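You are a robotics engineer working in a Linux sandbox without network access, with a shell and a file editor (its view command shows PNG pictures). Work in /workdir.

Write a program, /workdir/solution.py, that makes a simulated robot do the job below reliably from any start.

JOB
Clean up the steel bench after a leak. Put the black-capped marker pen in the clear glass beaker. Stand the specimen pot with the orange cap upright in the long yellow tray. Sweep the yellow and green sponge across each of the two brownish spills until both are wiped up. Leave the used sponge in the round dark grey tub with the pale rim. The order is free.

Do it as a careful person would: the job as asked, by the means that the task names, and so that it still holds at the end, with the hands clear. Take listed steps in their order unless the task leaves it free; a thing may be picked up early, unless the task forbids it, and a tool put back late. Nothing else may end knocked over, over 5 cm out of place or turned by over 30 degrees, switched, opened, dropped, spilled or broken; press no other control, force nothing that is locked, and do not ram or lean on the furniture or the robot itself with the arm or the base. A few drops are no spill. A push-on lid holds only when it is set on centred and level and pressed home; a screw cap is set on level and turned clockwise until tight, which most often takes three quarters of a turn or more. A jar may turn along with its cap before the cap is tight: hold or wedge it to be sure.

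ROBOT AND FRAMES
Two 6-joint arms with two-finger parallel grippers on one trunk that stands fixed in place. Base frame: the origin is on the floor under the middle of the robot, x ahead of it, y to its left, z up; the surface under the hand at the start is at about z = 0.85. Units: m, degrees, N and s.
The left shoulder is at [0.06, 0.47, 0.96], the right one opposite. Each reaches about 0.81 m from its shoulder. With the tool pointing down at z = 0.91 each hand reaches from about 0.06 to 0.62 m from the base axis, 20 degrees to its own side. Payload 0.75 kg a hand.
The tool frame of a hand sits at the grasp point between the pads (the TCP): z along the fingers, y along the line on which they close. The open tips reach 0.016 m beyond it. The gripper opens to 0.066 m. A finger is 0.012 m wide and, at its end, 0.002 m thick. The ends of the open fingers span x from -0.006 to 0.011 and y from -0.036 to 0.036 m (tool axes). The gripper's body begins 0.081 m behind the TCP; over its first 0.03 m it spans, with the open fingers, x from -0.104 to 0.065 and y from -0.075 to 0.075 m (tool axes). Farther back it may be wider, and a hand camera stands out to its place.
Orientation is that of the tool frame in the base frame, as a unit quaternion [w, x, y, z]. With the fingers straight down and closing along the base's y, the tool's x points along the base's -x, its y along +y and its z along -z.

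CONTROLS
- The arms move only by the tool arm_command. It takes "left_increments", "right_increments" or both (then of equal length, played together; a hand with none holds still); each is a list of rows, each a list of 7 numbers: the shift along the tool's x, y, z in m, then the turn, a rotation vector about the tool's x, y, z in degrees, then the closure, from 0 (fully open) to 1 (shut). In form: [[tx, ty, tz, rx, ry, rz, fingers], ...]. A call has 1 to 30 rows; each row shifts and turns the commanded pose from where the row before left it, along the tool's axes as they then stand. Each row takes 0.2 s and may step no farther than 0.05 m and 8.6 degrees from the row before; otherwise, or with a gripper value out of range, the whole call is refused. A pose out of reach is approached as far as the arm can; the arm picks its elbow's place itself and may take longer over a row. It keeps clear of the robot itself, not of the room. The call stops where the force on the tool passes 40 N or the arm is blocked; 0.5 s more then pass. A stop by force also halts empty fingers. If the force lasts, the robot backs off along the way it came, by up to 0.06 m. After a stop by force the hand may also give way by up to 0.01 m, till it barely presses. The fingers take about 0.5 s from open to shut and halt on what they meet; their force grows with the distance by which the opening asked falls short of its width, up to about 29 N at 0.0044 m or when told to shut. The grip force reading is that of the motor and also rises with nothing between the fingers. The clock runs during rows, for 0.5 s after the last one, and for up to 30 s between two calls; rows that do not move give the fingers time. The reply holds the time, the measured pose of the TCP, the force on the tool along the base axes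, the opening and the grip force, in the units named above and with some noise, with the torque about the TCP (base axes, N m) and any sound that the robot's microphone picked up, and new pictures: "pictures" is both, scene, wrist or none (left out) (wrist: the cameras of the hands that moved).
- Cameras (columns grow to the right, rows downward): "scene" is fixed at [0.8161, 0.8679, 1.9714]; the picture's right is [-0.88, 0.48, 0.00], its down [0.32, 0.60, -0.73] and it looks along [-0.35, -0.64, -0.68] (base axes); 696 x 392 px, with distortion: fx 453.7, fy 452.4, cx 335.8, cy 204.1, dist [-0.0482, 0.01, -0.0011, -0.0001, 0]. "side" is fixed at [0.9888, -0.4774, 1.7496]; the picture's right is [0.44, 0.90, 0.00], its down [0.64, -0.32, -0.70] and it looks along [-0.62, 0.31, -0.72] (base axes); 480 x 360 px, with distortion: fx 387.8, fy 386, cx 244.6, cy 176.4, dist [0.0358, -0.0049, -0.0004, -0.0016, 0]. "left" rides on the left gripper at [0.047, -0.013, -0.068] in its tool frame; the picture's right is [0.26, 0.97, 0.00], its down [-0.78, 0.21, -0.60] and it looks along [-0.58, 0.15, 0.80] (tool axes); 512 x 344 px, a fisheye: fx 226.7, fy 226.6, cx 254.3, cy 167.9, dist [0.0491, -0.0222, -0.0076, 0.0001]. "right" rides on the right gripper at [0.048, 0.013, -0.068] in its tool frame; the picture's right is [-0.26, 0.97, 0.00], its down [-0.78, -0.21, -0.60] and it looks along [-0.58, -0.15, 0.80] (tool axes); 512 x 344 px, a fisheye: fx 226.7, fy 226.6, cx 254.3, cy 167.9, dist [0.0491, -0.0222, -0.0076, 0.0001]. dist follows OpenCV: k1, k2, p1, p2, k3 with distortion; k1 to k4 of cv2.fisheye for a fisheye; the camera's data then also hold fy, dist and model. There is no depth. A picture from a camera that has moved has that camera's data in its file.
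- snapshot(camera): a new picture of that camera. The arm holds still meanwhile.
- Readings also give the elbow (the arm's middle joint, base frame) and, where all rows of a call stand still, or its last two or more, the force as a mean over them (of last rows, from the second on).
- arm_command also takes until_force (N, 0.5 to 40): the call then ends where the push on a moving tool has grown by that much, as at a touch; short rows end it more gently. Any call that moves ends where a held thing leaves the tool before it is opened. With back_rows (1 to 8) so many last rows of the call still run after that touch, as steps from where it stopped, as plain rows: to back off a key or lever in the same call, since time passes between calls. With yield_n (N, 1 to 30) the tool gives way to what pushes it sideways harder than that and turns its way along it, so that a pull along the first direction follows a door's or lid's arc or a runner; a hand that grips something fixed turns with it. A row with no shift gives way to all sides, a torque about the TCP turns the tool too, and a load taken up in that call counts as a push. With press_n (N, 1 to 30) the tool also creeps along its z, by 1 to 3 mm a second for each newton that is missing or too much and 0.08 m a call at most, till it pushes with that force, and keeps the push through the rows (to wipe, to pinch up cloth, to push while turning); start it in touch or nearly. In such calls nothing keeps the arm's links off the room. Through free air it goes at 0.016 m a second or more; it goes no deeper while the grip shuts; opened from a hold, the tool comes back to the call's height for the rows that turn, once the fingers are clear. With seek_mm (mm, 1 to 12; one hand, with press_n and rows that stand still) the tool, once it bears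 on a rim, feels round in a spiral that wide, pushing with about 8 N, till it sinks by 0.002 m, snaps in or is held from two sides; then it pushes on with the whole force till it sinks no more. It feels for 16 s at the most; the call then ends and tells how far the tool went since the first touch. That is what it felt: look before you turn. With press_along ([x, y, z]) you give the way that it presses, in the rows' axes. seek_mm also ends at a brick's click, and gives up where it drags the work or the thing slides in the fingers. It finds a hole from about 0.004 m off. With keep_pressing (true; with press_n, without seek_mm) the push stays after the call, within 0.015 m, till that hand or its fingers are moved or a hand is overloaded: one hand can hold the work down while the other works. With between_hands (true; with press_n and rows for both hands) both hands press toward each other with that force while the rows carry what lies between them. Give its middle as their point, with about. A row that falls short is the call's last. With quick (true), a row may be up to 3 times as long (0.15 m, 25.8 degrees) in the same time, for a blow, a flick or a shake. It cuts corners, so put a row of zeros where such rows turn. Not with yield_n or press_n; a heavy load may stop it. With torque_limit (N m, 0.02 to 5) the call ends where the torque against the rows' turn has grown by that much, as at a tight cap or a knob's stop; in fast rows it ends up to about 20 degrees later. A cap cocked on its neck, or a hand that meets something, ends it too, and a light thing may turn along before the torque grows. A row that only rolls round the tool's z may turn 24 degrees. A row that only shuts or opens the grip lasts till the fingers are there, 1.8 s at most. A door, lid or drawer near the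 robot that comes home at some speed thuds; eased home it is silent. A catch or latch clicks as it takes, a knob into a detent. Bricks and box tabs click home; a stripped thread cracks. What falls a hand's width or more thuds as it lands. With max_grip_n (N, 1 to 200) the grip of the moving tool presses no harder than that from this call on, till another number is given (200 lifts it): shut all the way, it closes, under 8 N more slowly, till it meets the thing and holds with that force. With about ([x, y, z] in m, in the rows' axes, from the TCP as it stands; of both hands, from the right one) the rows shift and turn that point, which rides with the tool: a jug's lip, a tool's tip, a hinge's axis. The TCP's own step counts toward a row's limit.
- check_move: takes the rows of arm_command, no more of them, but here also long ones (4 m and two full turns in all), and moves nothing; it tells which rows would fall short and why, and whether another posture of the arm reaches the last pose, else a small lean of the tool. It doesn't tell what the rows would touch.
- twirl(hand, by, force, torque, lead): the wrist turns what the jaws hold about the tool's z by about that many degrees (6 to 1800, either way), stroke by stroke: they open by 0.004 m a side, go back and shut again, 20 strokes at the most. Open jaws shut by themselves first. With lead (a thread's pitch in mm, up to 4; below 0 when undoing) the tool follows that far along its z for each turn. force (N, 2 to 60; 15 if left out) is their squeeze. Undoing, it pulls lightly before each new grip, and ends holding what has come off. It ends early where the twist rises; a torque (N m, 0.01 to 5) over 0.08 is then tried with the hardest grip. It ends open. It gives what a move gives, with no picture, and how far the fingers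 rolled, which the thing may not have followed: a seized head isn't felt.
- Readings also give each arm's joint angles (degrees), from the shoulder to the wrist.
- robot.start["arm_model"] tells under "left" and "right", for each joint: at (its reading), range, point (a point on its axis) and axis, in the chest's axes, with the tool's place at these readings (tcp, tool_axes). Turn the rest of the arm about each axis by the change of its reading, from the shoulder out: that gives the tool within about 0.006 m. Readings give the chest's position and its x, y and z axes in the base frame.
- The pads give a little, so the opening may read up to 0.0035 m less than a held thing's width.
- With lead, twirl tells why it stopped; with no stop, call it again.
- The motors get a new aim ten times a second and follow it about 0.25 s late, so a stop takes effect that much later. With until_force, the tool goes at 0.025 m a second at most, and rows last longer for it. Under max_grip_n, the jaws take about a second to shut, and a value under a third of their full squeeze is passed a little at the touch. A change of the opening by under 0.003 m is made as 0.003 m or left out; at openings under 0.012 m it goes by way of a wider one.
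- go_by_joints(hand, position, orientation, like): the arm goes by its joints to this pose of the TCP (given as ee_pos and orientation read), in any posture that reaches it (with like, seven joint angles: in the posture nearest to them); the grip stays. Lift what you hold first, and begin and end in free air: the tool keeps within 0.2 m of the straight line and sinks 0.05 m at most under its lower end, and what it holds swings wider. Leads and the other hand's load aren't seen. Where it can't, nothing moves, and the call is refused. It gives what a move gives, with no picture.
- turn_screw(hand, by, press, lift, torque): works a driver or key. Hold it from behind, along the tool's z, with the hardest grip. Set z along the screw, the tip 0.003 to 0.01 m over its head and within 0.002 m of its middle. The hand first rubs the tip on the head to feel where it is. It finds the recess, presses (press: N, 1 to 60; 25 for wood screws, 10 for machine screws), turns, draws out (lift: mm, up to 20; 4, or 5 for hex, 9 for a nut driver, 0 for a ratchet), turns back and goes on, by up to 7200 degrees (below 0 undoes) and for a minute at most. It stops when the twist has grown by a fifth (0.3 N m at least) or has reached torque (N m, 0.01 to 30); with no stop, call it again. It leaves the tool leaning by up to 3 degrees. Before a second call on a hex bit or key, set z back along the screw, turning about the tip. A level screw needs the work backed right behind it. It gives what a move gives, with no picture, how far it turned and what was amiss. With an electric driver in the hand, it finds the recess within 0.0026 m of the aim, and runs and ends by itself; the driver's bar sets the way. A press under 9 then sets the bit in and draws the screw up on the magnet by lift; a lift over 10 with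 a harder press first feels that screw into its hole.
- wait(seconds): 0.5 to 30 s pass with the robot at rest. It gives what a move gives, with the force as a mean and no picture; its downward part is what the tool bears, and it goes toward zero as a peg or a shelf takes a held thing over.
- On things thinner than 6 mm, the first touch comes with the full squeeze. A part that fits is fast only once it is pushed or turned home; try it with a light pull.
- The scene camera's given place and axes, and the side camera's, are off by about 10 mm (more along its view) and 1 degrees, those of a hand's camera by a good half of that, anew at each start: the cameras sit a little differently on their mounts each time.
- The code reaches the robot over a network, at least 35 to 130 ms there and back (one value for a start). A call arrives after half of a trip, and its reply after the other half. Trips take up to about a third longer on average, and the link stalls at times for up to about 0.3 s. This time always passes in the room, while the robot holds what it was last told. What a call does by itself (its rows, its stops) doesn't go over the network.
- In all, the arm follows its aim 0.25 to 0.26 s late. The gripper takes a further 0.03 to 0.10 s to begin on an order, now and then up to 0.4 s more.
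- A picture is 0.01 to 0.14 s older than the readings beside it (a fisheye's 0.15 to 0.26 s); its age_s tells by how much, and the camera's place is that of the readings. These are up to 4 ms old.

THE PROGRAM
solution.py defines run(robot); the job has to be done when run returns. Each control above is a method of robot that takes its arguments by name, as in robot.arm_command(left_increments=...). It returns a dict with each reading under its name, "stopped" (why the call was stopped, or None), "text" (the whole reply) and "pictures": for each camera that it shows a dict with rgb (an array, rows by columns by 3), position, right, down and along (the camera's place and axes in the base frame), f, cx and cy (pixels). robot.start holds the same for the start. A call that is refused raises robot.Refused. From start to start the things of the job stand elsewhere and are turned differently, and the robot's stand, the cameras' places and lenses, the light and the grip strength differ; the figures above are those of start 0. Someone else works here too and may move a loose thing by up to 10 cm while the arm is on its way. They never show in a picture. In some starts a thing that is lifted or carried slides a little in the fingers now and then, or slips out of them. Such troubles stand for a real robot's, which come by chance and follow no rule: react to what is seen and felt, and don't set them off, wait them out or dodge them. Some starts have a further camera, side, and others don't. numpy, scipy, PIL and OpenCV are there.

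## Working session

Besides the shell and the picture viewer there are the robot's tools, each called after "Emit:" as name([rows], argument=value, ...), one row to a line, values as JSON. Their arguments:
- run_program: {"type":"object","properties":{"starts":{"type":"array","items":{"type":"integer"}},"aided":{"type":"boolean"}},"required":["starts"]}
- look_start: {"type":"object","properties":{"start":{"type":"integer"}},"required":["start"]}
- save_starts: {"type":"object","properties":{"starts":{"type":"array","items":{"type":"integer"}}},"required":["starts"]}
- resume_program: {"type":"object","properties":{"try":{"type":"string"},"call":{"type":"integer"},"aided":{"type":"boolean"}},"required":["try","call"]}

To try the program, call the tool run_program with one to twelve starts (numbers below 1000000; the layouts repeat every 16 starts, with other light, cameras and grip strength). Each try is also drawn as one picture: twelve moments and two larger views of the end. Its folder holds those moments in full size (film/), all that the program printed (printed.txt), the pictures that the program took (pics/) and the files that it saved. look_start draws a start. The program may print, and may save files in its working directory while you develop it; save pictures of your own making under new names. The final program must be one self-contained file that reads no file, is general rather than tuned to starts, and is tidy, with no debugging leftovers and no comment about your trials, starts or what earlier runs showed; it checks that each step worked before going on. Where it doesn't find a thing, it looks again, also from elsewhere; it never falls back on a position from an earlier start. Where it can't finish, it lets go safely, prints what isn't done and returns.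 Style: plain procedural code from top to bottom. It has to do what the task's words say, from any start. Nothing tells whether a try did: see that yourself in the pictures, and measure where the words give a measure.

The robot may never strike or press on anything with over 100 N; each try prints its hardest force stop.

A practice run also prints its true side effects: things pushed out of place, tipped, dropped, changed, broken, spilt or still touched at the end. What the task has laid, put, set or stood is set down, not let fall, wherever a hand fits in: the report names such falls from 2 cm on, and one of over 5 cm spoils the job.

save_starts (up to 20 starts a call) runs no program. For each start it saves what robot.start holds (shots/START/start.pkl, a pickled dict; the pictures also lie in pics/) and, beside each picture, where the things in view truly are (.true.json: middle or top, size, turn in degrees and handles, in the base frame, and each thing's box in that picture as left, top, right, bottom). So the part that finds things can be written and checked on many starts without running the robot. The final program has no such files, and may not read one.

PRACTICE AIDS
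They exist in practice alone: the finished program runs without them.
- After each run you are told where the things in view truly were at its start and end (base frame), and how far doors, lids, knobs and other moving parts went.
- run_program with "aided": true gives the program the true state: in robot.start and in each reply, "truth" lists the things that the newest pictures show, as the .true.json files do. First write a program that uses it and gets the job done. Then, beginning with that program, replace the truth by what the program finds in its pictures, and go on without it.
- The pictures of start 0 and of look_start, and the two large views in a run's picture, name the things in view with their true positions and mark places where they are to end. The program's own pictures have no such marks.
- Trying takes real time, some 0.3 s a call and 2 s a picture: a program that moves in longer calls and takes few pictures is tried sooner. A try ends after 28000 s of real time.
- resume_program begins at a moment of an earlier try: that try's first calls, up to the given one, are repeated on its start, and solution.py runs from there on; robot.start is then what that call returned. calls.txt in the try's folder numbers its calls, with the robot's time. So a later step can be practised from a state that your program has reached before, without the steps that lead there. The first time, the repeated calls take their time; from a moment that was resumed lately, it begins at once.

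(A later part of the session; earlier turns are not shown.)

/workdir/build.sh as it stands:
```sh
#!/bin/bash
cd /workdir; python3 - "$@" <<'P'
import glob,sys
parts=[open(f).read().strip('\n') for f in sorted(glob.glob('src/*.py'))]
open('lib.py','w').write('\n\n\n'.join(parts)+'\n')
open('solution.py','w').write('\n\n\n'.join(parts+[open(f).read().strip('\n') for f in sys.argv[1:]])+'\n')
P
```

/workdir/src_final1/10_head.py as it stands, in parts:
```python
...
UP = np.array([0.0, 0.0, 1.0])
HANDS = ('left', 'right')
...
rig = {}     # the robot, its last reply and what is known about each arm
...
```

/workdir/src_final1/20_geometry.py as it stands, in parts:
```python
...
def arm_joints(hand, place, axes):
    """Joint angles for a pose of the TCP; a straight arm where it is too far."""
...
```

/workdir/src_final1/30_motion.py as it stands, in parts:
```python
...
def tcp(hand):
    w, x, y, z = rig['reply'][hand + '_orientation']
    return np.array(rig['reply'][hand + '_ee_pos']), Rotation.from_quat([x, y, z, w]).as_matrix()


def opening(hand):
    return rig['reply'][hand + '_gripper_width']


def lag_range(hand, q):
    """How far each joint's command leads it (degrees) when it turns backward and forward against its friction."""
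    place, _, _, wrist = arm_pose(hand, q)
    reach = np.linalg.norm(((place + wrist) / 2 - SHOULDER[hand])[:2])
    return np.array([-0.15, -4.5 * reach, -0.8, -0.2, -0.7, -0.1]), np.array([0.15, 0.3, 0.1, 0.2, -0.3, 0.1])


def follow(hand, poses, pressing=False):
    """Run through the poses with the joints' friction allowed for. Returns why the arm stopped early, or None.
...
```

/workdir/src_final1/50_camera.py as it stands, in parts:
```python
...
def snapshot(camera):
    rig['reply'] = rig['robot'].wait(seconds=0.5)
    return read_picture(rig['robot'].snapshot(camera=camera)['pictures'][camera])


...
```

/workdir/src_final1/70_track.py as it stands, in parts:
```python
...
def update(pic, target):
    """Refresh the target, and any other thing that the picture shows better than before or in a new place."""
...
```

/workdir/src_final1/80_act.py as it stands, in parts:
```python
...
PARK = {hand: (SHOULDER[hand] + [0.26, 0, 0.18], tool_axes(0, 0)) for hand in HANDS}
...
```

View /workdir/v/a.png

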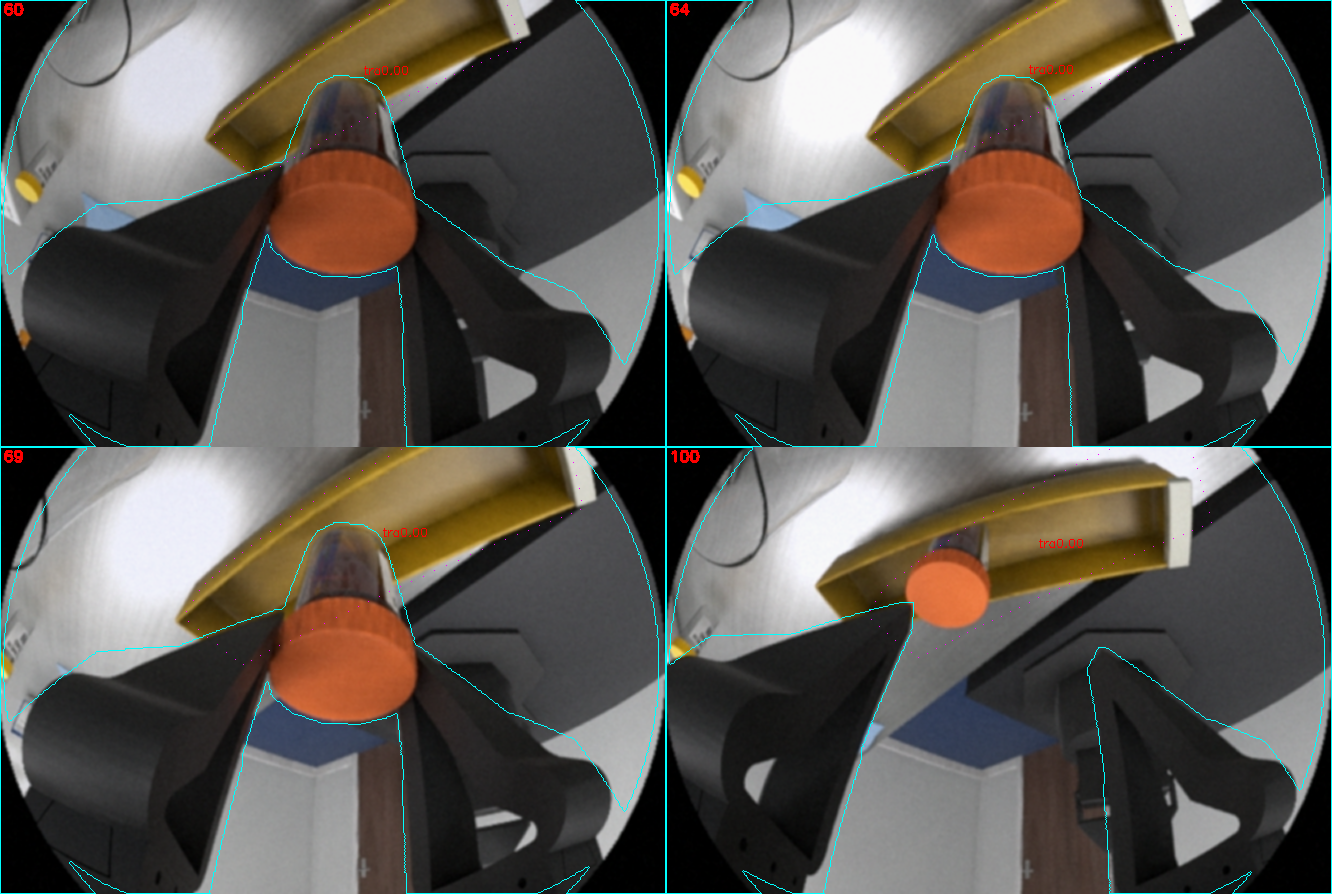

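```bash
cd /workdir && cat > exp.py <<'P'
def run(robot):
    rig.update(robot=robot, reply=robot.start, shunned=[], handled=set(), chosen=PARK['left'], surveys=0)
    for hand in HANDS:
        rig[hand] = {'lag': np.array([0, -0.3, -0.2, 0, -0.4, 0]), 'closure': 1.0, 'held': None,
                     'mount': (np.zeros(3), np.eye(3)), 'measured': False}
    hand = 'left'
    place, axes = tcp(hand)
    rig[hand]['lag'] = np.clip(0.0, *lag_range(hand, arm_joints(hand, place, axes)))
    for k in range(1, 23):
        goal = place - 0.003 * k * UP
        s = follow(hand, [(goal, axes)], True)
        r = rig['reply']
        print('%.3f lag %.1f xy %s F %s w %.4f g %.1f' % (goal[2], 1000 * (tcp(hand)[0][2] - goal[2]), np.round(1000 * (tcp(hand)[0] - goal)[:2], 1), r['left_contact_force'], opening(hand), r['left_grasp_force']), s and s[:60])
        if k in (14, 17, 19, 22):
            robot.snapshot(camera='left')
P
./build.sh exp.py; for d in runs/03[0-5]_*; do grep -m2 -A1 ' lower ' $d/log.txt | tail -2 | tr '\n' ' ' | sed 's/\([0-9]\.[0-9][0-9][0-9]\)[0-9]*/\1/g; s/, /,/g; s/  */ /g' | awk -v d=${d##*start} '{print d, $5,$7,$9,$12}'; done
```

```text
21 [0.294,0.428,0.918] [0.293,0.429,0.899] [2.3,1.4,17.8] [0.2,0.3,0.1,-0.2,-0.0,-0.2,0.1,1.7,3.9]
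24 [0.388,0.424,0.923] [0.389,0.424,0.901] [3.6,-4.8,18.9] [-1.8,-2.1,-1.0,-0.7,-2.0,0.1,2.6,5.1]
26 [0.324,0.369,0.916] [0.321,0.371,0.894] [5.7,-2.0,17.8] [-0.5,-1.1,-0.9,-0.5,-0.1,0.8,2.4,3.4,4.9]
27 [0.288,0.384,0.920] [0.285,0.383,0.902] [-1.8,1.0,25.0] [-1.5,-0.6,-0.8,-1.3,-0.6,-1.8,0.0,2.3,4.1]
31 [0.333,0.411,0.922] [0.332,0.411,0.900] [-0.1,-1.4,17.7] [-0.8,-1.4,-1.1,-1.1,-0.7,-0.5,0.0,2.5,4.4]
32 [0.303,0.355,0.911] [0.301,0.358,0.896] [7.5,1.5,17.6] [-0.7,-0.2,-0.9,-0.7,0.3,-0.7,1.0,3.2,3.3,3.9]
33 [0.447,0.482,0.927] [0.445,0.481,0.901] [1.9,-2.0,15.4] [-0.6,-0.0,-1.1,-1.3,-1.2,1.6,4.2]
34 [0.394,0.426,0.921] [0.394,0.426,0.897] [5.0,-3.7,16.5] [-0.7,-0.3,-1.0,-1.3,-1.0,-1.0,1.3,3.8]
35 [0.331,0.496,0.923] [0.330,0.496,0.900] [6.5,-4.3,23.8] [-0.5,-0.2,0.1,0.1,0.0,0.7,3.4,5.8]
36 [0.458,0.295,0.925] [0.456,0.295,0.901] [-0.3,2.9,12.6] [-0.7,-1.7,-1.4,-1.0,-1.2,0.3,3.0,5.9]
37 [0.296,0.407,0.917] [0.296,0.409,0.900] [3.2,1.4,23.0] [-1.3,-0.9,-0.6,-1.4,-0.9,-1.3,-0.7,0.8,2.8,4.7]
38 [0.288,0.471,0.913] [0.285,0.468,0.895] [3.0,-1.6,21.7] [-2.6,-2.5,-0.5,-2.1,-1.9,-0.6,1.5,3.1,3.7]
39 [0.354,0.309,0.952] [0.354,0.309,0.951] [1.9,-0.2,7.1] [-1.3,-0.9,-0.3,-0.7,-0.4,-0.3,-0.1,-0.0,0.4]
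40 [0.390,0.417,0.927] [0.389,0.417,0.905] [7.0,-5.9,17.7] [-0.2,-1.4,-1.5,-1.8,-1.0,0.7,3.3,5.6]
41 [0.258,0.478,0.922] [0.256,0.476,0.899] [-1.3,2.8,25.9] [0.1,-0.5,-0.5,0.8,0.4,0.1,2.9,5.1]
42 [0.318,0.370,0.919] [0.317,0.371,0.894] [5.7,0.8,20.4] [-1.1,-1.3,-1.8,-1.2,-1.3,1.3,3.6,5.4]
43 [0.288,0.411,0.919] [0.286,0.411,0.899] [-4.2,-0.3,26.1] [-0.4,-0.8,-0.4,-0.5,-0.1,-0.8,-0.0,2.8,5.1]
44 [0.344,0.526,0.915] [0.343,0.522,0.887] [5.9,2.3,20.2] [-1.0,-1.1,-0.8,0.3,2.7,5.3]
45 [0.407,0.489,0.919] [0.404,0.490,0.896] [4.6,2.3,23.0] [-0.7,-1.6,-0.1,-2.1,-0.9,1.6,4.0,6.2]
46 [0.285,0.407,0.923] [0.285,0.407,0.900] [-0.6,-0.9,26.1] [-0.9,-0.3,-1.3,-0.7,0.4,1.2,3.7,6.0]
47 [0.333,0.410,0.919] [0.332,0.410,0.898] [-2.1,-0.3,23.5] [-1.6,-1.2,-2.0,-0.6,-1.7,-0.6,1.8,4.3,6.4]
48 [0.302,0.349,0.921] [0.301,0.351,0.902] [1.7,1.3,25.1] [-0.4,-1.0,-0.3,-0.6,-0.2,-0.4,-0.6,0.0,2.4,4.8,7.3]
49 [0.451,0.481,0.924] [0.448,0.480,0.901] [1.4,-1.7,14.9] [-1.0,0.2,0.0,0.7,0.7,0.4,1.0,3.7,6.3]
50 [0.396,0.430,0.922] [0.395,0.43,0.902] [7.9,-4.7,22.5] [-0.5,-0.3,-0.5,-0.3,0.8,-0.0,0.2,2.2,4.7,6.7]
51 [0.328,0.5,0.924] [0.327,0.500,0.901] [-0.1,-3.6,19.9] [-0.3,-0.6,-1.0,-0.5,-0.7,0.8,2.9,5.0]
52 [0.454,0.292,0.945] [0.454,0.290,0.947] [0.6,1.3,5.0] [1.3,-1.9,-0.5,0.7,1.1,-1.6]
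53 [0.292,0.428,0.906] [0.291,0.429,0.898] [-0.1,1.8,24.5] [-1.8,-0.3,-2.1,-0.8,-1.1,-0.6,-0.9,1.6,2.2,3.2,2.2,4.0,5.4]
54 [0.290,0.475,0.916] [0.286,0.473,0.897] [1.8,-0.5,20.5] [-1.0,-1.0,-0.7,-1.3,-0.4,0.3,2.4,4.8,4.9]
55 [0.359,0.318,0.942] [0.358,0.317,0.942] [-1.0,-0.8,4.5] [0.0,0.1,-0.0,-0.5,0.6,0.1,0.3]
56 [0.389,0.420,0.925] [0.389,0.420,0.903] [10.8,-6.1,20.5] [-2.7,-2.0,0.1,-2.0,-1.7,0.8,3.2,5.6]
54 [0.284,0.477,0.913] [0.282,0.476,0.897] [1.4,0.2,20.3] [-0.4,-0.2,-0.4,0.0,-0.6,0.2,2.3,2.2,4.4,5.1]
57 [0.255,0.463,0.925] [0.253,0.461,0.904] [-3.3,3.8,29.5] [-1.5,-1.0,-1.3,-0.6,-1.0,0.3,2.6,4.5,6.4]
58 [0.316,0.373,0.913] [0.316,0.375,0.890] [5.9,1.7,24.5] [-1.8,-1.4,-0.6,-1.1,0.6,3.0,4.0,6.5]
59 [0.288,0.397,0.919] [0.286,0.396,0.903] [-6.2,1.2,23.6] [-0.9,-1.0,-1.0,-1.1,-1.2,-1.2,-0.7,1.7,3.7,5.0]
60 [0.349,0.516,0.915] [0.347,0.514,0.893] [5.9,3.3,18.6] [-0.9,-1.5,-1.3,-0.9,-0.6,0.0,1.8,3.8,4.9]
61 [0.407,0.483,0.920] [0.404,0.483,0.896] [-0.6,0.2,22.6] [-1.8,-2.5,-1.2,-1.0,-0.8,1.9,4.4,7.1]
```

Emit:
resume_program(try="038_start78", call=57)

```text
start 78: the program ran to its end; ended at 110 s after 26 calls; force stops 0; side effects: drip tray is still touched; reject/cap is still touched; sponge was laid on the spill, not wiped over it; picture: runs/040_start78/film.png
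truly, at the start (base frame, m): marker pen middle [0.413, 0.129, 0.859], turned -68.0 degrees; lab beaker middle [0.431, 0.424, 0.897], turned 66.0 degrees; specimen pot middle [0.255, -0.08, 0.884], turned 90.0 degrees; drip tray top [0.282, 0.395, 0.854], turned 76.0 degrees; sponge middle [0.266, 0.125, 0.866]; waste tub middle [0.331, -0.529, 0.92], turned 133.0 degrees; pot cap middle [0.255, -0.08, 0.915], turned 90.0 degrees; tube cap middle [0.517, 0.202, 0.948], turned -99.0 degrees; tube cap middle [0.517, 0.238, 0.948], turned -110.0 degrees; tube cap middle [0.553, 0.166, 0.948], turned -66.0 degrees; sample tube middle [0.517, 0.202, 0.903], turned -99.0 degrees; tube cap middle [0.553, 0.238, 0.948], turned -77.0 degrees; sample tube middle [0.517, 0.238, 0.903], turned -110.0 degrees; tube cap middle [0.553, 0.274, 0.948], turned -88.0 degrees; sample tube middle [0.553, 0.166, 0.903], turned -66.0 degrees; petri dish lid middle [0.54, -0.1, 0.861], turned -90.0 degrees
truly, at the end (base frame, m): marker pen middle [0.413, 0.129, 0.859], turned -68.0 degrees; lab beaker middle [0.431, 0.424, 0.897], turned 66.0 degrees; specimen pot middle [0.295, 0.397, 0.888], turned -78.0 degrees; drip tray top [0.286, 0.395, 0.854], turned 75.0 degrees; sponge middle [0.266, 0.125, 0.866]; waste tub middle [0.331, -0.529, 0.92], turned 133.0 degrees; pot cap middle [0.295, 0.397, 0.918], turned -78.0 degrees; yellow drip tray middle [0.286, 0.393, 0.871], turned 75.0 degrees; white tube rack middle [0.535, 0.41, 0.875], turned -90.0 degrees; sample tube middle [0.517, 0.238, 0.903], turned -110.0 degrees; tube cap middle [0.517, 0.238, 0.948], turned -110.0 degrees; sample tube middle [0.553, 0.274, 0.903], turned -88.0 degrees; tube cap middle [0.553, 0.274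, 0.948], turned -88.0 degrees; wire loop middle [0.531, -0.422, 0.96], turned 90.0 degrees; sample tube middle [0.517, 0.202, 0.903], turned -99.0 degrees; tube cap middle [0.517, 0.202, 0.948], turned -99.0 degrees
truly, parts that move: turntable disc turns from 0 (shut) to 360 (open) degrees: 0 at the start, 0 to 0 on the way, 0 at the end; incubator switch turns from 0 (shut) to 90 (open) degrees: 0 at the start, 0 to 0 on the way, 0 at the end; top bench unit drawer slides from 0 (shut) to 475 (open) mm: 0 at the start, 0 to 0 on the way, 0 at the end
0.958 lag 0.0 xy [ 3.1 -1.4] F [-4.4, 1.2, 1.7] w 0.0407 g 17.4 None
0.955 lag 2.1 xy [ 4.7 -3.1] F [7.6, -3.6, 3.2] w 0.0407 g 17.3 None
0.952 lag 2.6 xy [ 4.4 -2.3] F [9.3, -3.3, 2.4] w 0.0407 g 17.0 None
0.949 lag 0.8 xy [ 4.7 -3.4] F [0.8, -1.0, 6.8] w 0.0407 g 17.5 None
0.946 lag 1.7 xy [ 5.  -2.7] F [9.5, -5.8, 1.7] w 0.0407 g 17.4 None
0.943 lag 2.7 xy [ 5.2 -2.9] F [7.6, -2.2, 2.9] w 0.0407 g 17.3 None
0.940 lag 2.5 xy [ 5.1 -1.9] F [0.5, -0.8, 5.7] w 0.0407 g 17.2 None
0.937 lag 0.6 xy [ 4.7 -2.4] F [1.0, -0.9, 6.0] w 0.0407 g 17.8 None
0.934 lag 1.6 xy [ 5.  -2.7] F [10.4, -5.4, 1.7] w 0.0407 g 17.3 None
0.931 lag 3.1 xy [ 5.3 -2.1] F [5.8, -3.9, 2.6] w 0.0407 g 17.2 None
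0.928 lag 1.1 xy [ 5.  -1.6] F [1.6, 0.0, 6.2] w 0.0407 g 17.1 None
0.925 lag 3.0 xy [ 5.4 -2.2] F [7.1, -2.2, 2.1] w 0.0407 g 17.6 None
0.922 lag 0.2 xy [ 5.4 -2.6] F [1.9, 0.4, 6.1] w 0.0407 g 17.6 None
0.919 lag 0.4 xy [ 5.  -2.7] F [9.8, -4.5, 1.1] w 0.0407 g 17.5 None
0.916 lag 3.2 xy [ 4.9 -2.5] F [8.5, -4.1, 7.0] w 0.0407 g 17.8 None
0.913 lag 5.9 xy [ 5.5 -2.8] F [-1.7, -0.4, 22.5] w 0.0407 g 18.1 None
0.910 lag 7.7 xy [ 5.6 -3.2] F [-4.9, 0.5, 26.8] w 0.0407 g 17.6 None
0.907 lag 4.9 xy [ 5.9 -3.3] F [-0.2, -2.3, 20.3] w 0.0381 g 16.1 None
0.904 lag 5.0 xy [ 6.2 -3.4] F [-2.1, -1.1, 21.2] w 0.0378 g 16.2 None
0.901 lag 4.8 xy [ 6.3 -2.9] F [-1.4, -1.7, 22.6] w 0.0363 g 12.4 None
0.898 lag 7.3 xy [ 6.8 -2.8] F [-2.1, -1.4, 32.9] w 0.0361 g 16.4 None
0.895 lag 10.2 xy [ 7.2 -3.1] F [-5.6, -0.6, 38.1] w 0.0361 g 16.6 None
```

```bash
cd /workdir && ./build.sh && md5sum solution.py final_candidate_1.py && wc -l src/*.py && ls
```

```text
2d5d746c85e4e7b8999565c2d3809121  solution.py
2d5d746c85e4e7b8999565c2d3809121  final_candidate_1.py
   27 src/10_head.py
   91 src/20_geometry.py
  113 src/30_motion.py
   98 src/40_plan.py
  206 src/50_camera.py
  283 src/60_find.py
  103 src/70_track.py
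   34 src/75_spill.py
  560 src/80_act.py
  327 src/90_job.py
 1842 total
build.sh
collect.py
cy.sh
debug.py
dump.py
e1.py
e_.py
ed.py
ev.py
ev2.py
exp.py
expbase.py
fin.py
final_candidate_1.py
fing.pkl
fing.py
gen.py
geo.py
hard.pkl
kin.py
lg.sh
lib.py
lib_old.py
mont.py
mt.py
pc.py
pics
pv.py
r1.py
r2.py
r3.py
r4.py
raw.py
rp.py
runs
shots
sm.sh
solution.py
src
src_final1
start0
t1.py
t10.py
t11.py
t12.py
t13.py
t14.py
t15.py
t16.py
t17.py
t18.py
t19.py
t2.py
t20.py
t21.py
t22.py
t23.py
t24.py
t25.py
t26.py
t27.py
t28.py
t29.py
t3.py
t30.py
t31.py
t31p.py
t32.py
t33.py
t34.py
t35.py
t4.py
t40.py
t41.py
t42.py
t43.py
t44.py
t45.py
t46.py
t5.py
t6.py
t7.py
t8.py
t8b.py
t9.py
top.py
truepose.py
v
```

```bash
cd /workdir && cat src/10_head.py src/20_geometry.py src/30_motion.py
```

```text
"""Clean up the bench: pen into the beaker, pot into the tray, wipe the spills, sponge into the tub."""
from itertools import product

import cv2
import numpy as np
from scipy.optimize import least_squares
from scipy.spatial.transform import Rotation

BENCH = 0.85
UP = np.array([0.0, 0.0, 1.0])
HANDS = ('left', 'right')

# The arms. Joints: waist, shoulder, elbow, forearm roll, wrist pitch, wrist roll.
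SHOULDER = {'left': np.array([0.06, 0.47, 0.96]), 'right': np.array([0.06, -0.47, 0.96])}
UPPER_ARM, FOREARM, WRIST_TO_TCP, ELBOW_OFFSET = 0.3059, 0.300, 0.1997, 11.31
JOINT_LOW = np.array([-110.0, -70.0, 40.0, -170.0, 14.0, -168.0])
JOINT_HIGH = np.array([110.0, 66.0, 150.0, 170.0, 126.0, 168.0])
OPEN = 0.066
TIP = 0.016
PADS = np.array([0.002, 0.0, 0.009])

rig = {}     # the robot, its last reply and what is known about each arm
world = {}   # the things, as last seen


class Trouble(Exception):
    """A step didn't go as it should."""
# ---------------------------------------------------------------- geometry

def turn(axis, degrees):
    """Rotation matrix about the x, y or z axis (0, 1 or 2)."""
    c, s = np.cos(np.radians(degrees)), np.sin(np.radians(degrees))
    i, j = (axis + 1) % 3, (axis + 2) % 3
    m = np.eye(3)
    m[i, i], m[i, j], m[j, i], m[j, j] = c, -s, s, c
    return m


def wrap(degrees, period=360):
    return (degrees + period / 2) % period - period / 2


def bearing(vector):
    return np.degrees(np.arctan2(vector[1], vector[0]))


def along(degrees):
    """Level unit vector with this bearing."""
    return turn(2, degrees)[:, 0]


def tool_axes(heading, lean):
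    """Fingers closing level, across the heading, and leaning that way from straight down."""
    return turn(2, heading) @ turn(1, 180 - lean)


def heading_and_lean(axes):
    heading = bearing(axes[:, 1]) - 90
    return wrap(heading), np.degrees(np.arctan2(axes[:, 2] @ along(heading), -axes[2, 2]))


def arm_pose(hand, q):
    """Place and axes of the TCP at these joint angles, then the elbow's and the wrist's places."""
    axes = turn(2, q[0]) @ turn(1, q[1])
    elbow = SHOULDER[hand] + UPPER_ARM * (axes @ turn(1, ELBOW_OFFSET))[:, 2]
    axes = axes @ turn(1, q[2])
    wrist = elbow + FOREARM * axes[:, 2]
    axes = axes @ turn(2, q[3]) @ turn(1, q[4]) @ turn(2, q[5])
    return wrist + WRIST_TO_TCP * axes[:, 2], axes, elbow, wrist


def arm_joints(hand, place, axes):
    """Joint angles for a pose of the TCP; a straight arm where it is too far."""
    d = place - WRIST_TO_TCP * axes[:, 2] - SHOULDER[hand]
    cosine = np.clip((d @ d - UPPER_ARM ** 2 - FOREARM ** 2) / (2 * UPPER_ARM * FOREARM), -1, 1)
    bend = np.arccos(cosine)
    rise = np.arctan2(np.hypot(d[0], d[1]), d[2]) - np.arctan2(FOREARM * np.sin(bend), UPPER_ARM + FOREARM * cosine)
    q = [bearing(d), np.degrees(rise) - ELBOW_OFFSET, np.degrees(bend) + ELBOW_OFFSET]
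    w = (turn(2, q[0]) @ turn(1, q[1] + q[2])).T @ axes
    pitch = np.degrees(np.arccos(np.clip(w[2, 2], -1, 1)))
    return np.array(q + [bearing(w[:, 2]), pitch, bearing([-w[2, 0], w[2, 1]])])


def joint_room(q):
    """Degrees left to the nearest end of the range that is used."""
    return min((q - JOINT_LOW).min(), (JOINT_HIGH - q).min())


def straight(start, end):
    """Poses on the straight way from one pose to another, without the first."""
    twist = Rotation.from_matrix(start[1].T @ end[1]).as_rotvec()
    count = int(max(np.linalg.norm(end[0] - start[0]) / 0.02, np.degrees(np.linalg.norm(twist)) / 5)) + 1
    return [(start[0] + t * (end[0] - start[0]), start[1] @ Rotation.from_rotvec(t * twist).as_matrix())
            for t in np.linspace(0, 1, count + 1)[1:]]


def to_polar(hand, pose):
    """A pose as reach, bearing, height, heading from that bearing, and lean."""
    d = pose[0] - SHOULDER[hand]
    heading, lean = heading_and_lean(pose[1])
    return np.array([np.hypot(d[0], d[1]), bearing(d), pose[0][2], wrap(heading - bearing(d)), lean])


def from_polar(hand, polar):
    place = SHOULDER[hand] + polar[0] * along(polar[1])
    place[2] = polar[2]
    return place, tool_axes(polar[1] + polar[3], polar[4])


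def swing(hand, corners):
    """Poses on the way round the shoulder through these polar corners, without the first."""
    poses = []
    for a, b in zip(corners, corners[1:]):
        d = b - a
        count = int(max(np.hypot(d[0], d[2]) / 0.025, abs(d[1]) * max(a[0], b[0]) / 1.5,
                        np.hypot(d[1] + d[3], d[4]) / 6)) + 1
        poses += [from_polar(hand, a + t * d) for t in np.linspace(0, 1, count + 1)[1:]]
    return poses
# ---------------------------------------------------------------- moving the arms

def tcp(hand):
    w, x, y, z = rig['reply'][hand + '_orientation']
    return np.array(rig['reply'][hand + '_ee_pos']), Rotation.from_quat([x, y, z, w]).as_matrix()


def opening(hand):
    return rig['reply'][hand + '_gripper_width']


def lag_range(hand, q):
    """How far each joint's command leads it (degrees) when it turns backward and forward against its friction."""
    place, _, _, wrist = arm_pose(hand, q)
    reach = np.linalg.norm(((place + wrist) / 2 - SHOULDER[hand])[:2])
    return np.array([-0.15, -4.5 * reach, -0.8, -0.2, -0.7, -0.1]), np.array([0.15, 0.3, 0.1, 0.2, -0.3, 0.1])


def follow(hand, poses, pressing=False):
    """Run through the poses with the joints' friction allowed for. Returns why the arm stopped early, or None.

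    What the arm falls short by is made up in the next move, unless it is pressing on something.
    """
    arm = rig[hand]
    while poses:
        q, lag, rows = arm_joints(hand, *tcp(hand)), arm['lag'], []
        sent = arm_pose(hand, q + lag)[:2]
        while poses and len(rows) <= 22:
            goal, poses = arm_joints(hand, *poses[0]), poses[1:]
            q, lag = goal, np.clip(lag + 10 * (goal - q), *lag_range(hand, goal))
            place, axes = arm_pose(hand, q + lag)[:2]
            shift = place - sent[0]
            twist = Rotation.from_matrix(sent[1].T @ axes).as_rotvec()
            parts = int(max(np.linalg.norm(shift) / 0.045, np.degrees(np.linalg.norm(twist)) / 8)) + 1
            for k in range(parts):
                now = sent[1] @ Rotation.from_rotvec(twist * k / parts).as_matrix()
                rows.append([*(now.T @ shift / parts).tolist(), *np.degrees(twist / parts).tolist(), arm['closure']])
            sent = place, axes
        stopped = command(hand, rows)
        if stopped:
            return stopped
        reached = arm_joints(hand, *tcp(hand))
        arm['lag'] = q + lag - reached if pressing else np.clip(q + lag - reached, *lag_range(hand, reached))
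    return None


def command(hand, rows, **options):
    try:
        rig['reply'] = rig['robot'].arm_command(**{hand + '_increments': rows}, pictures='none', **options)
    except rig['robot'].Refused as refusal:
        return 'refused: %s' % refusal
    if rig['reply']['stopped']:
        rig[hand]['lag'] = np.clip(0.0, *lag_range(hand, arm_joints(hand, *tcp(hand))))
    return rig['reply']['stopped']


def grips(hand):
    """Whether the fingers still feel what the hand took."""
    low, high = GRIP[rig[hand]['held']['form']]['reads']
    return low < opening(hand) < high and rig['reply'][hand + '_grasp_force'] > 2.5


def move(hand, poses, pressing=False):
    """Follow the poses to their end. A stop for a load that turns out to be still in the fingers is passed over."""
    for _ in range(8):
        stopped = follow(hand, poses, pressing)
        if rig[hand]['held'] and not grips(hand):
            raise Trouble('the %s slipped out of the fingers' % rig[hand]['held']['name'])
        if not stopped:
            return
        if 'left the tool' not in stopped:
            break
        place, axes = tcp(hand)
        poses = poses[np.argmin([np.linalg.norm(p - place) + 0.1 * np.linalg.norm(a - axes) for p, a in poses]):]
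    raise Trouble(stopped)


def move_through(hand, corners):
    poses = [tcp(hand)]
    for corner in corners:
        poses += straight(poses[-1], corner)
    move(hand, poses[1:])


def reach(hand, pose, within=0.002):
    """Go straight to a pose and correct until the reading is that near to it."""
    for _ in range(4):
        move_through(hand, [pose])
        if np.linalg.norm(tcp(hand)[0] - pose[0]) < within:
            return


def shifted(pose, up=0.0, back=0.0):
    return pose[0] + up * UP - back * pose[1][:, 2], pose[1]


def lower(hand, pose):
    """Sink toward a pose in short steps. Tells whether something bore the hand on the way."""
    start, held = tcp(hand)[0], rig[hand]['held']
    trail = 0.0048 if held and held['name'] != 'sponge' else 0.0035
    for goal in np.linspace(start, pose[0], int(np.linalg.norm(pose[0] - start) / 0.003) + 2)[1:]:
        move(hand, [(goal, pose[1])], pressing=True)
        if tcp(hand)[0][2] - goal[2] > trail:
            return True
    return False


def set_fingers(hand, width, force=200):
    """Open or shut the fingers to a width, pressing no harder than the force."""
    closure = rig[hand]['closure'] = float(1 - width / OPEN)
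    for _ in range(3):
        if not command(hand, [[0.0] * 6 + [closure]] * 3, max_grip_n=force):
            return
```

```bash
cd /workdir && cat src/40_plan.py src/50_camera.py
```

```text
# ---------------------------------------------------------------- planning round the things on the bench

def grid(xs, ys, zs):
    return np.array([[x, y, z] for x in xs for y in ys for z in zs], float)


def finger_points(width, side):
    """Corners of one finger in tool axes: a wedge that thickens and widens toward the hand."""
    sections = ((TIP, -0.0023, 0.0075, 0.001, 0.003), (-0.004, -0.0093, 0.0117, 0.003, 0.011),
                (-0.026, -0.017, 0.0165, 0.005, 0.02), (-0.04, -0.022, 0.024, 0.006, 0.026),
                (-0.065, -0.031, 0.024, 0.008, 0.034))
    points = np.vstack([grid([x0, x1], [inner, outer], [z]) for z, x0, x1, inner, outer in sections])
    points[:, 1] = side * (points[:, 1] + width / 2)
    return points


BODY_POINTS = np.vstack([
    grid([-0.028, 0.0, 0.028], np.linspace(-0.075, 0.075, 7), [-0.081, -0.111]),    # rail
    grid([-0.104, -0.08, -0.055], [-0.023, 0.0, 0.023], [-0.081, -0.125]),          # bracket
    grid([0.035, 0.063], [-0.026, 0.0, 0.026], [-0.064, -0.1]),                     # camera
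    grid([-0.035, 0.035], [-0.035, 0.0, 0.035], [-0.14, -0.17, -0.2, -0.23])])      # wrist


def block(centre, top, radius=0.0, half=(0.0, 0.0), yaw=0.0):
    """An upright obstacle whose footprint is a rectangle grown by a radius."""
    return {'centre': np.array(centre[:2], float), 'top': top, 'radius': radius, 'half': np.array(half), 'yaw': yaw}


def footprint_gap(points, obstacle):
    d = np.abs((points[..., :2] - obstacle['centre']) @ turn(2, obstacle['yaw'])[:2, :2]) - obstacle['half']
    return np.linalg.norm(np.maximum(d, 0), axis=-1) + np.minimum(d.max(-1), 0) - obstacle['radius']


def clearance(hand, poses, obstacles, width=OPEN, load=None):
    """Least distance of the hand, its forearm and its load from the obstacles; negative if a pose is out of reach."""
    carried = [] if load is None else [load]
    shape = np.vstack([finger_points(width, -1), finger_points(width, 1), BODY_POINTS, *carried])
    points, low, before = [], [], None
    for place, axes in poses:
        q = arm_joints(hand, place, axes)
        if joint_room(q) < 0 or (before is not None and np.abs(q - before).max() > 40):
            return -1.0
        before = q
        _, _, elbow, wrist = arm_pose(hand, q)
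        forearm = wrist + np.linspace(0, 1, 8)[:, None] * (elbow - wrist) - 0.045 * UP
        points += [place + shape @ axes.T, forearm]
        low += [place + BODY_POINTS @ axes.T, forearm]
    points = np.vstack(points)
    least = np.vstack(low)[:, 2].min() - BENCH
    for obstacle in obstacles + [block(SHOULDER[h], 1.0, 0.075) for h in HANDS]:
        side, above = footprint_gap(points, obstacle), points[:, 2] - obstacle['top']
        least = min(least, (np.hypot(np.maximum(side, 0), np.maximum(above, 0))
                            + np.minimum(np.maximum(side, above), 0)).min())
    return least


def within_reach(hand, polar):
    """The polar pose, drawn in or pushed out until the arm holds it with ease."""
    for change in sorted(np.arange(-0.3, 0.2, 0.02), key=abs):
        moved = polar + [change, 0, 0, 0, 0]
        if moved[0] > 0.15 and joint_room(arm_joints(hand, *from_polar(hand, moved))) > 5:
            return moved
    return polar


def route(hand, start, goal, blocks, width=OPEN, load=None):
    """The lowest way between two poses that keeps well clear, else the clearest one, and its clearance."""
    a, b = to_polar(hand, start), to_polar(hand, goal)
    blocks = blocks + [block([0, 0], BENCH - 0.01, 2.0)]
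    wanted = max(min([0.035] + [clearance(hand, [p], blocks, width, load) - 0.002 for p in (start, goal)]), 0.01)
    options = [[a, b]]
    for height in (0.94, 0.98, 1.02, 1.06, 1.1, 1.14):
        over = [within_reach(hand, np.array([p[0], p[1], max(p[2], height), p[3], p[4]])) for p in (a, b)]
        options.append([a, *over, b])
        for distance in (0.42, 0.32):
            inner = [within_reach(hand, np.array([distance, *p[1:]])) for p in over]
            upright = [within_reach(hand, np.array([distance, *p[1:4], 0.0])) for p in over]
            options += [[a, over[0], *inner, over[1], b], [a, over[0], *upright, over[1], b]]
    best = [], -1.0
    for corners in options:
        poses = swing(hand, corners)
        room = clearance(hand, poses[1:] or poses, blocks, width, load)
        if room >= wanted:
            return poses, room
        if room > best[1]:
            best = poses, room
    return best


def strain(hand, poses, blocks, width=OPEN, load=None):
    """What it costs to work at these poses: for little room, a joint near its end and a nearly straight arm."""
    joints = np.array([arm_joints(hand, *pose) for pose in poses])
    spare = joint_room(joints)
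    room = clearance(hand, poses, blocks, width, load) if spare > 2 else -1.0
    if room < 0.004:
        return np.inf
    lacks = (0.036 - room) / 0.01, (14 - spare) / 7, (62 - joints[:, 2].min()) / 10
    return sum(max(lack, 0) ** 2 for lack in lacks)
# ---------------------------------------------------------------- cameras

def unit(v):
    return v / np.linalg.norm(v, axis=-1, keepdims=True)


def project(pic, points):
    c = (points - pic['at']) @ pic['axes']
    off = np.hypot(c[..., 0], c[..., 1]) + 1e-9
    radius = np.interp(np.arctan2(off, c[..., 2]), pic['angles'], pic['radii'], right=9.0)
    return c[..., :2] * (radius / off)[..., None] * pic['focal'] + pic['middle']


def sample(image, pixels, outside=0):
    pixels = pixels.astype(np.float32)
    return cv2.remap(image, pixels[..., 0], pixels[..., 1], cv2.INTER_LINEAR, borderValue=outside)


def silhouette(points, eye):
    """The corners of a convex body's outline, in order, as seen from the eye."""
    d = unit(points - eye)
    z = unit(d.mean(0))
    x = unit(np.cross(z, [0.31, 0.83, 0.46]))
    flat = np.column_stack([d @ x, d @ np.cross(z, x)]) / np.maximum(d @ z, 0.02)[:, None]
    return points[cv2.convexHull(flat.astype(np.float32), returnPoints=False).ravel()]


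def meet(body, eye, rays):
    """Which of the rays from the eye meet a convex body."""
    corners = silhouette(body, eye) - eye
    return (rays @ np.cross(corners, np.roll(corners, -1, 0)).astype(np.float32).T > 0).all(-1)


def covered(pic, points, margin=2):
    """The pixels that a convex body covers."""
    inside = meet((points - pic['at']) @ pic['axes'], np.zeros(3), pic['rays'])
    return cv2.dilate(np.uint8(inside), np.ones((2 * margin + 1,) * 2, np.uint8)) > 0


def read_picture(raw):
    """A camera's geometry, with its picture white-balanced."""
    u, _, v = np.linalg.svd(np.column_stack([raw['right'], raw['down'], raw['along']]))
    k = raw.get('dist', np.zeros(5))
    fisheye = raw.get('model') == 'fisheye'
    angles = np.linspace(0, 1.3 if fisheye else 1.05, 500)
    t = angles if fisheye else np.tan(angles)
    radii = t * np.polyval([k[3], k[2], k[1], k[0], 1] if fisheye else [k[4], k[1], k[0], 1], t * t)
    focal, middle = np.array([raw['f'], raw.get('fy', raw['f'])]), np.array([raw['cx'], raw['cy']])
    rgb = np.asarray(raw['rgb'], np.float32)
    flat = (np.stack(np.meshgrid(np.arange(rgb.shape[1]), np.arange(rgb.shape[0])), -1) - middle) / focal
    off = np.linalg.norm(flat, axis=-1) + 1e-9
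    angle = np.interp(off, radii, angles)
    rays = np.dstack([flat * (np.sin(angle) / off)[..., None], np.cos(angle)]).astype(np.float32)
    high, low = rgb.max(-1), rgb.min(-1)
    grey = (high > 90) & (high < 240) & (low > 0.8 * high)
    if grey.sum() > 500:
        cast = np.median(rgb[grey] / rgb[grey].mean(-1, keepdims=True), 0)
        rgb = np.minimum(rgb / cast, 255 / cast.max())
    return {'at': np.array(raw['position'], float), 'axes': u @ v, 'angles': angles, 'radii': radii, 'focal': focal,
            'middle': middle, 'rays': rays, 'rgb': cv2.GaussianBlur(rgb, (0, 0), 0.7),
            'hidden': (off > 1.11) & fisheye, 'hand': None}


def foam_mask(pic, expected):
    """A squeezed sponge has no fixed shape: its pixels are the patch of its colours that fills most of its place."""
    foam = cv2.morphologyEx(np.uint8(colour_score(pic, 'foam') > 0.55), cv2.MORPH_CLOSE, np.ones((13, 13), np.uint8))
    labels = cv2.connectedComponents(foam)[1]
    counts = np.bincount(labels[expected], minlength=2)[1:]
    if counts.max() < 0.2 * expected.sum():
        return expected
    mask = np.zeros(labels.shape, np.uint8)
    cv2.fillConvexPoly(mask, cv2.convexHull(cv2.findNonZero(np.uint8(labels == counts.argmax() + 1))), 1)
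    return cv2.dilate(mask, np.ones((11, 11), np.uint8)) > 0


def attach_to_hand(pic, hand):
    """Correct a hand camera's place by its measured mount, and mask the fingers and what they hold."""
    place, axes = tcp(hand)
    shift, twist = rig[hand]['mount']
    pic.update(hand=hand, at=pic['at'] + axes @ shift, axes=axes @ twist @ axes.T @ pic['axes'])
    for side in (-1, 1):
        points = place + finger_points(opening(hand), side) @ axes.T
        pic['hidden'] = pic['hidden'] | covered(pic, points[:12]) | covered(pic, points[8:], 4)
    pic['fingers'] = pic['hidden']
    held = rig[hand]['held']
    if held:
        load = covered(pic, place + load_points(held) @ axes.T, 3)
        pic['hidden'] = pic['hidden'] | (foam_mask(pic, load) if held['name'] == 'sponge' else load)
    rig[hand]['view'] = dict(pic, at=(pic['at'] - place) @ axes, axes=axes.T @ pic['axes'])
    return pic


def share_in_view(hand, pose, points):
    """The share of the points that the hand's camera would see from a pose, past its fingers and its load."""
    view = rig[hand]['view']
    return (sample(np.float32(view['hidden']), project(view, (points - pose[0]) @ pose[1])[None], 1) == 0).mean()


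def snapshot(camera):
    rig['reply'] = rig['robot'].wait(seconds=0.5)
    return read_picture(rig['robot'].snapshot(camera=camera)['pictures'][camera])


def look(camera):
    pic = snapshot(camera)
    return attach_to_hand(pic, camera) if camera in HANDS else pic


# ---------------------------------------------------------------- fitting outlines

def outline_of(body, beside=None):
    """A function that gives points and tangents along a convex body's outline from an eye, where no other overlaps."""
    def outline(eye):
        corners = silhouette(body, eye)
        sides = np.roll(corners, -1, 0) - corners
        rays = unit(corners - eye)
        ends = np.r_[0, np.cumsum(np.linalg.norm(np.roll(rays, -1, 0) - rays, axis=1) + 1e-9)]
        at = np.interp((np.arange(80) + 0.5) / 80 * ends[-1], ends, np.arange(len(ends)))
        i = at.astype(int)
        points = corners[i] + (at - i)[:, None] * sides[i]
        bare = slice(None) if beside is None else ~meet(beside, eye, points - eye)
        return points[bare], unit(sides[i])[bare]
    return outline


def fit_outline(pic, score, outline, centre, axes, spread, reaches=(12, 7, 4, 2), contrast=0.25, line=False):
    """Move a body until its outline lies where the score drops (or, with line, peaks).

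    The spread tells how far it is expected to shift (m) and to turn (degrees) about each base axis. Returns its
    pose, the share of the outline that is in view, and the share of that which the picture bears out.
    """
    hidden = pic['hidden'].astype(np.float32)
    spread = np.r_[spread[:3], np.radians(spread[3:])]
    change = np.zeros(6)

    def placed(x, points):
        return centre + x[:3] + points @ (Rotation.from_rotvec(x[3:]).as_matrix() @ axes).T

    for span in reaches:
        now = Rotation.from_rotvec(change[3:]).as_matrix() @ axes
        points, tangents = outline((pic['at'] - centre - change[:3]) @ now)
        pixels = project(pic, placed(change, points))
        ahead = project(pic, placed(change, points + 1e-4 * tangents)) - pixels
        normals = unit(ahead[:, ::-1] * [1, -1] + 1e-12)
        steps = np.arange(-span - 2, span + 2.1, 0.5)
        track = pixels[:, None] + steps[:, None] * normals[:, None]
        profile, blocked = sample(score, track), sample(hidden, track, 1) > 0
        if line:
            edge = profile[:, 4:-4]
        else:
            edge = (profile[:, :-8] + profile[:, 2:-6] - profile[:, 6:-2] - profile[:, 8:]) / 2
        blocked = blocked[:, :-8] | blocked[:, 4:-4] | blocked[:, 8:]
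        edge = np.where(blocked, 0, edge)
        best = (edge * (1 - 0.3 * (steps[4:-4] / span) ** 2)).argmax(1)
        in_view = ~blocked[:, 2 * span]
        found = edge[np.arange(len(best)), best] > contrast
        if not line:
            colours = sample(pic['rgb'], track)
            slope = np.linalg.norm(colours[:, 2:-6] - colours[:, 6:-2], axis=-1)
            best = (slope * (np.abs(np.arange(slope.shape[1]) - best[:, None]) <= 2)).argmax(1)
        edges = pixels + steps[4:-4][best, None] * normals
        if found.sum() < 6:
            return {'centre': centre, 'axes': axes, 'in_view': in_view.mean(), 'support': 0.0}

        def misses(x):
            return ((project(pic, placed(x, points)) - edges) * normals).sum(1)

        def residuals(x):
            miss = misses(x)[found]
            soft = max(0.7, span / 3)
            return np.r_[np.sign(miss) * np.sqrt(np.log1p((miss / soft) ** 2)), x / spread]

        change = least_squares(residuals, change, x_scale=spread, method='lm', max_nfev=70).x
    good = found & in_view & (np.abs(misses(change)) < 1.5)
    return {'centre': centre + change[:3], 'axes': Rotation.from_rotvec(change[3:]).as_matrix() @ axes,
            'in_view': in_view.mean(), 'support': good.sum() / max(in_view.sum(), 1)}


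def fingertip_outline(width):
    """Points and tangents along the edges by which the hand's camera sees the two fingertips."""
    points, tangents = [], []
    for side in (-1, 1):
        corners = np.array([[0.0145, 0.0181, -0.0218], [0.0065, 0.003, TIP], [0.0065, 0.001, TIP],
                            [-0.0033, 0.001, TIP], [-0.0269, 0.0072, -0.0518]]) + [0.001, width / 2, 0]
        corners[:, 1] *= side
        for i, first, last, count in ((0, 0.0, 0.93, 16), (2, 0.15, 0.85, 8), (3, 0.05, 1.0, 20)):
            edge = corners[i + 1] - corners[i]
            points += [corners[i] + t * edge for t in np.linspace(first, last, count)]
            tangents += [unit(-side * edge)] * count
    return np.array(points), np.array(tangents)


def measure_mount(hand, pics):
    """Find from the open fingers how the hand's camera really sits. The last picture is of the present pose."""
    place, axes = tcp(hand)
    pic = dict(pics[-1], at=(pics[-1]['at'] - place) @ axes, axes=axes.T @ pics[-1]['axes'])
    brightest = np.max([p['rgb'].max(-1) for p in pics], 0)
    dark = np.clip((140 - brightest) / 60, 0, 1)
    points, tangents = fingertip_outline(opening(hand))
    fits = [fit_outline(pic, dark, lambda eye: (points - pic['at'], tangents), pic['at'] + [dx, 0, dz], np.eye(3),
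                        [0.01, 0.01, 0.015, 0.5, 0.5, 0.5], (30, 20, 12, 6, 3, 2))
            for dx in (-0.005, 0.005) for dz in (-0.008, 0.008)]
    fit = max(fits, key=lambda f: f['support'])
    if fit['support'] > 0.6:
        rig[hand]['mount'] = (pic['at'] - fit['centre']) @ fit['axes'], fit['axes'].T
    return fit['support']
```

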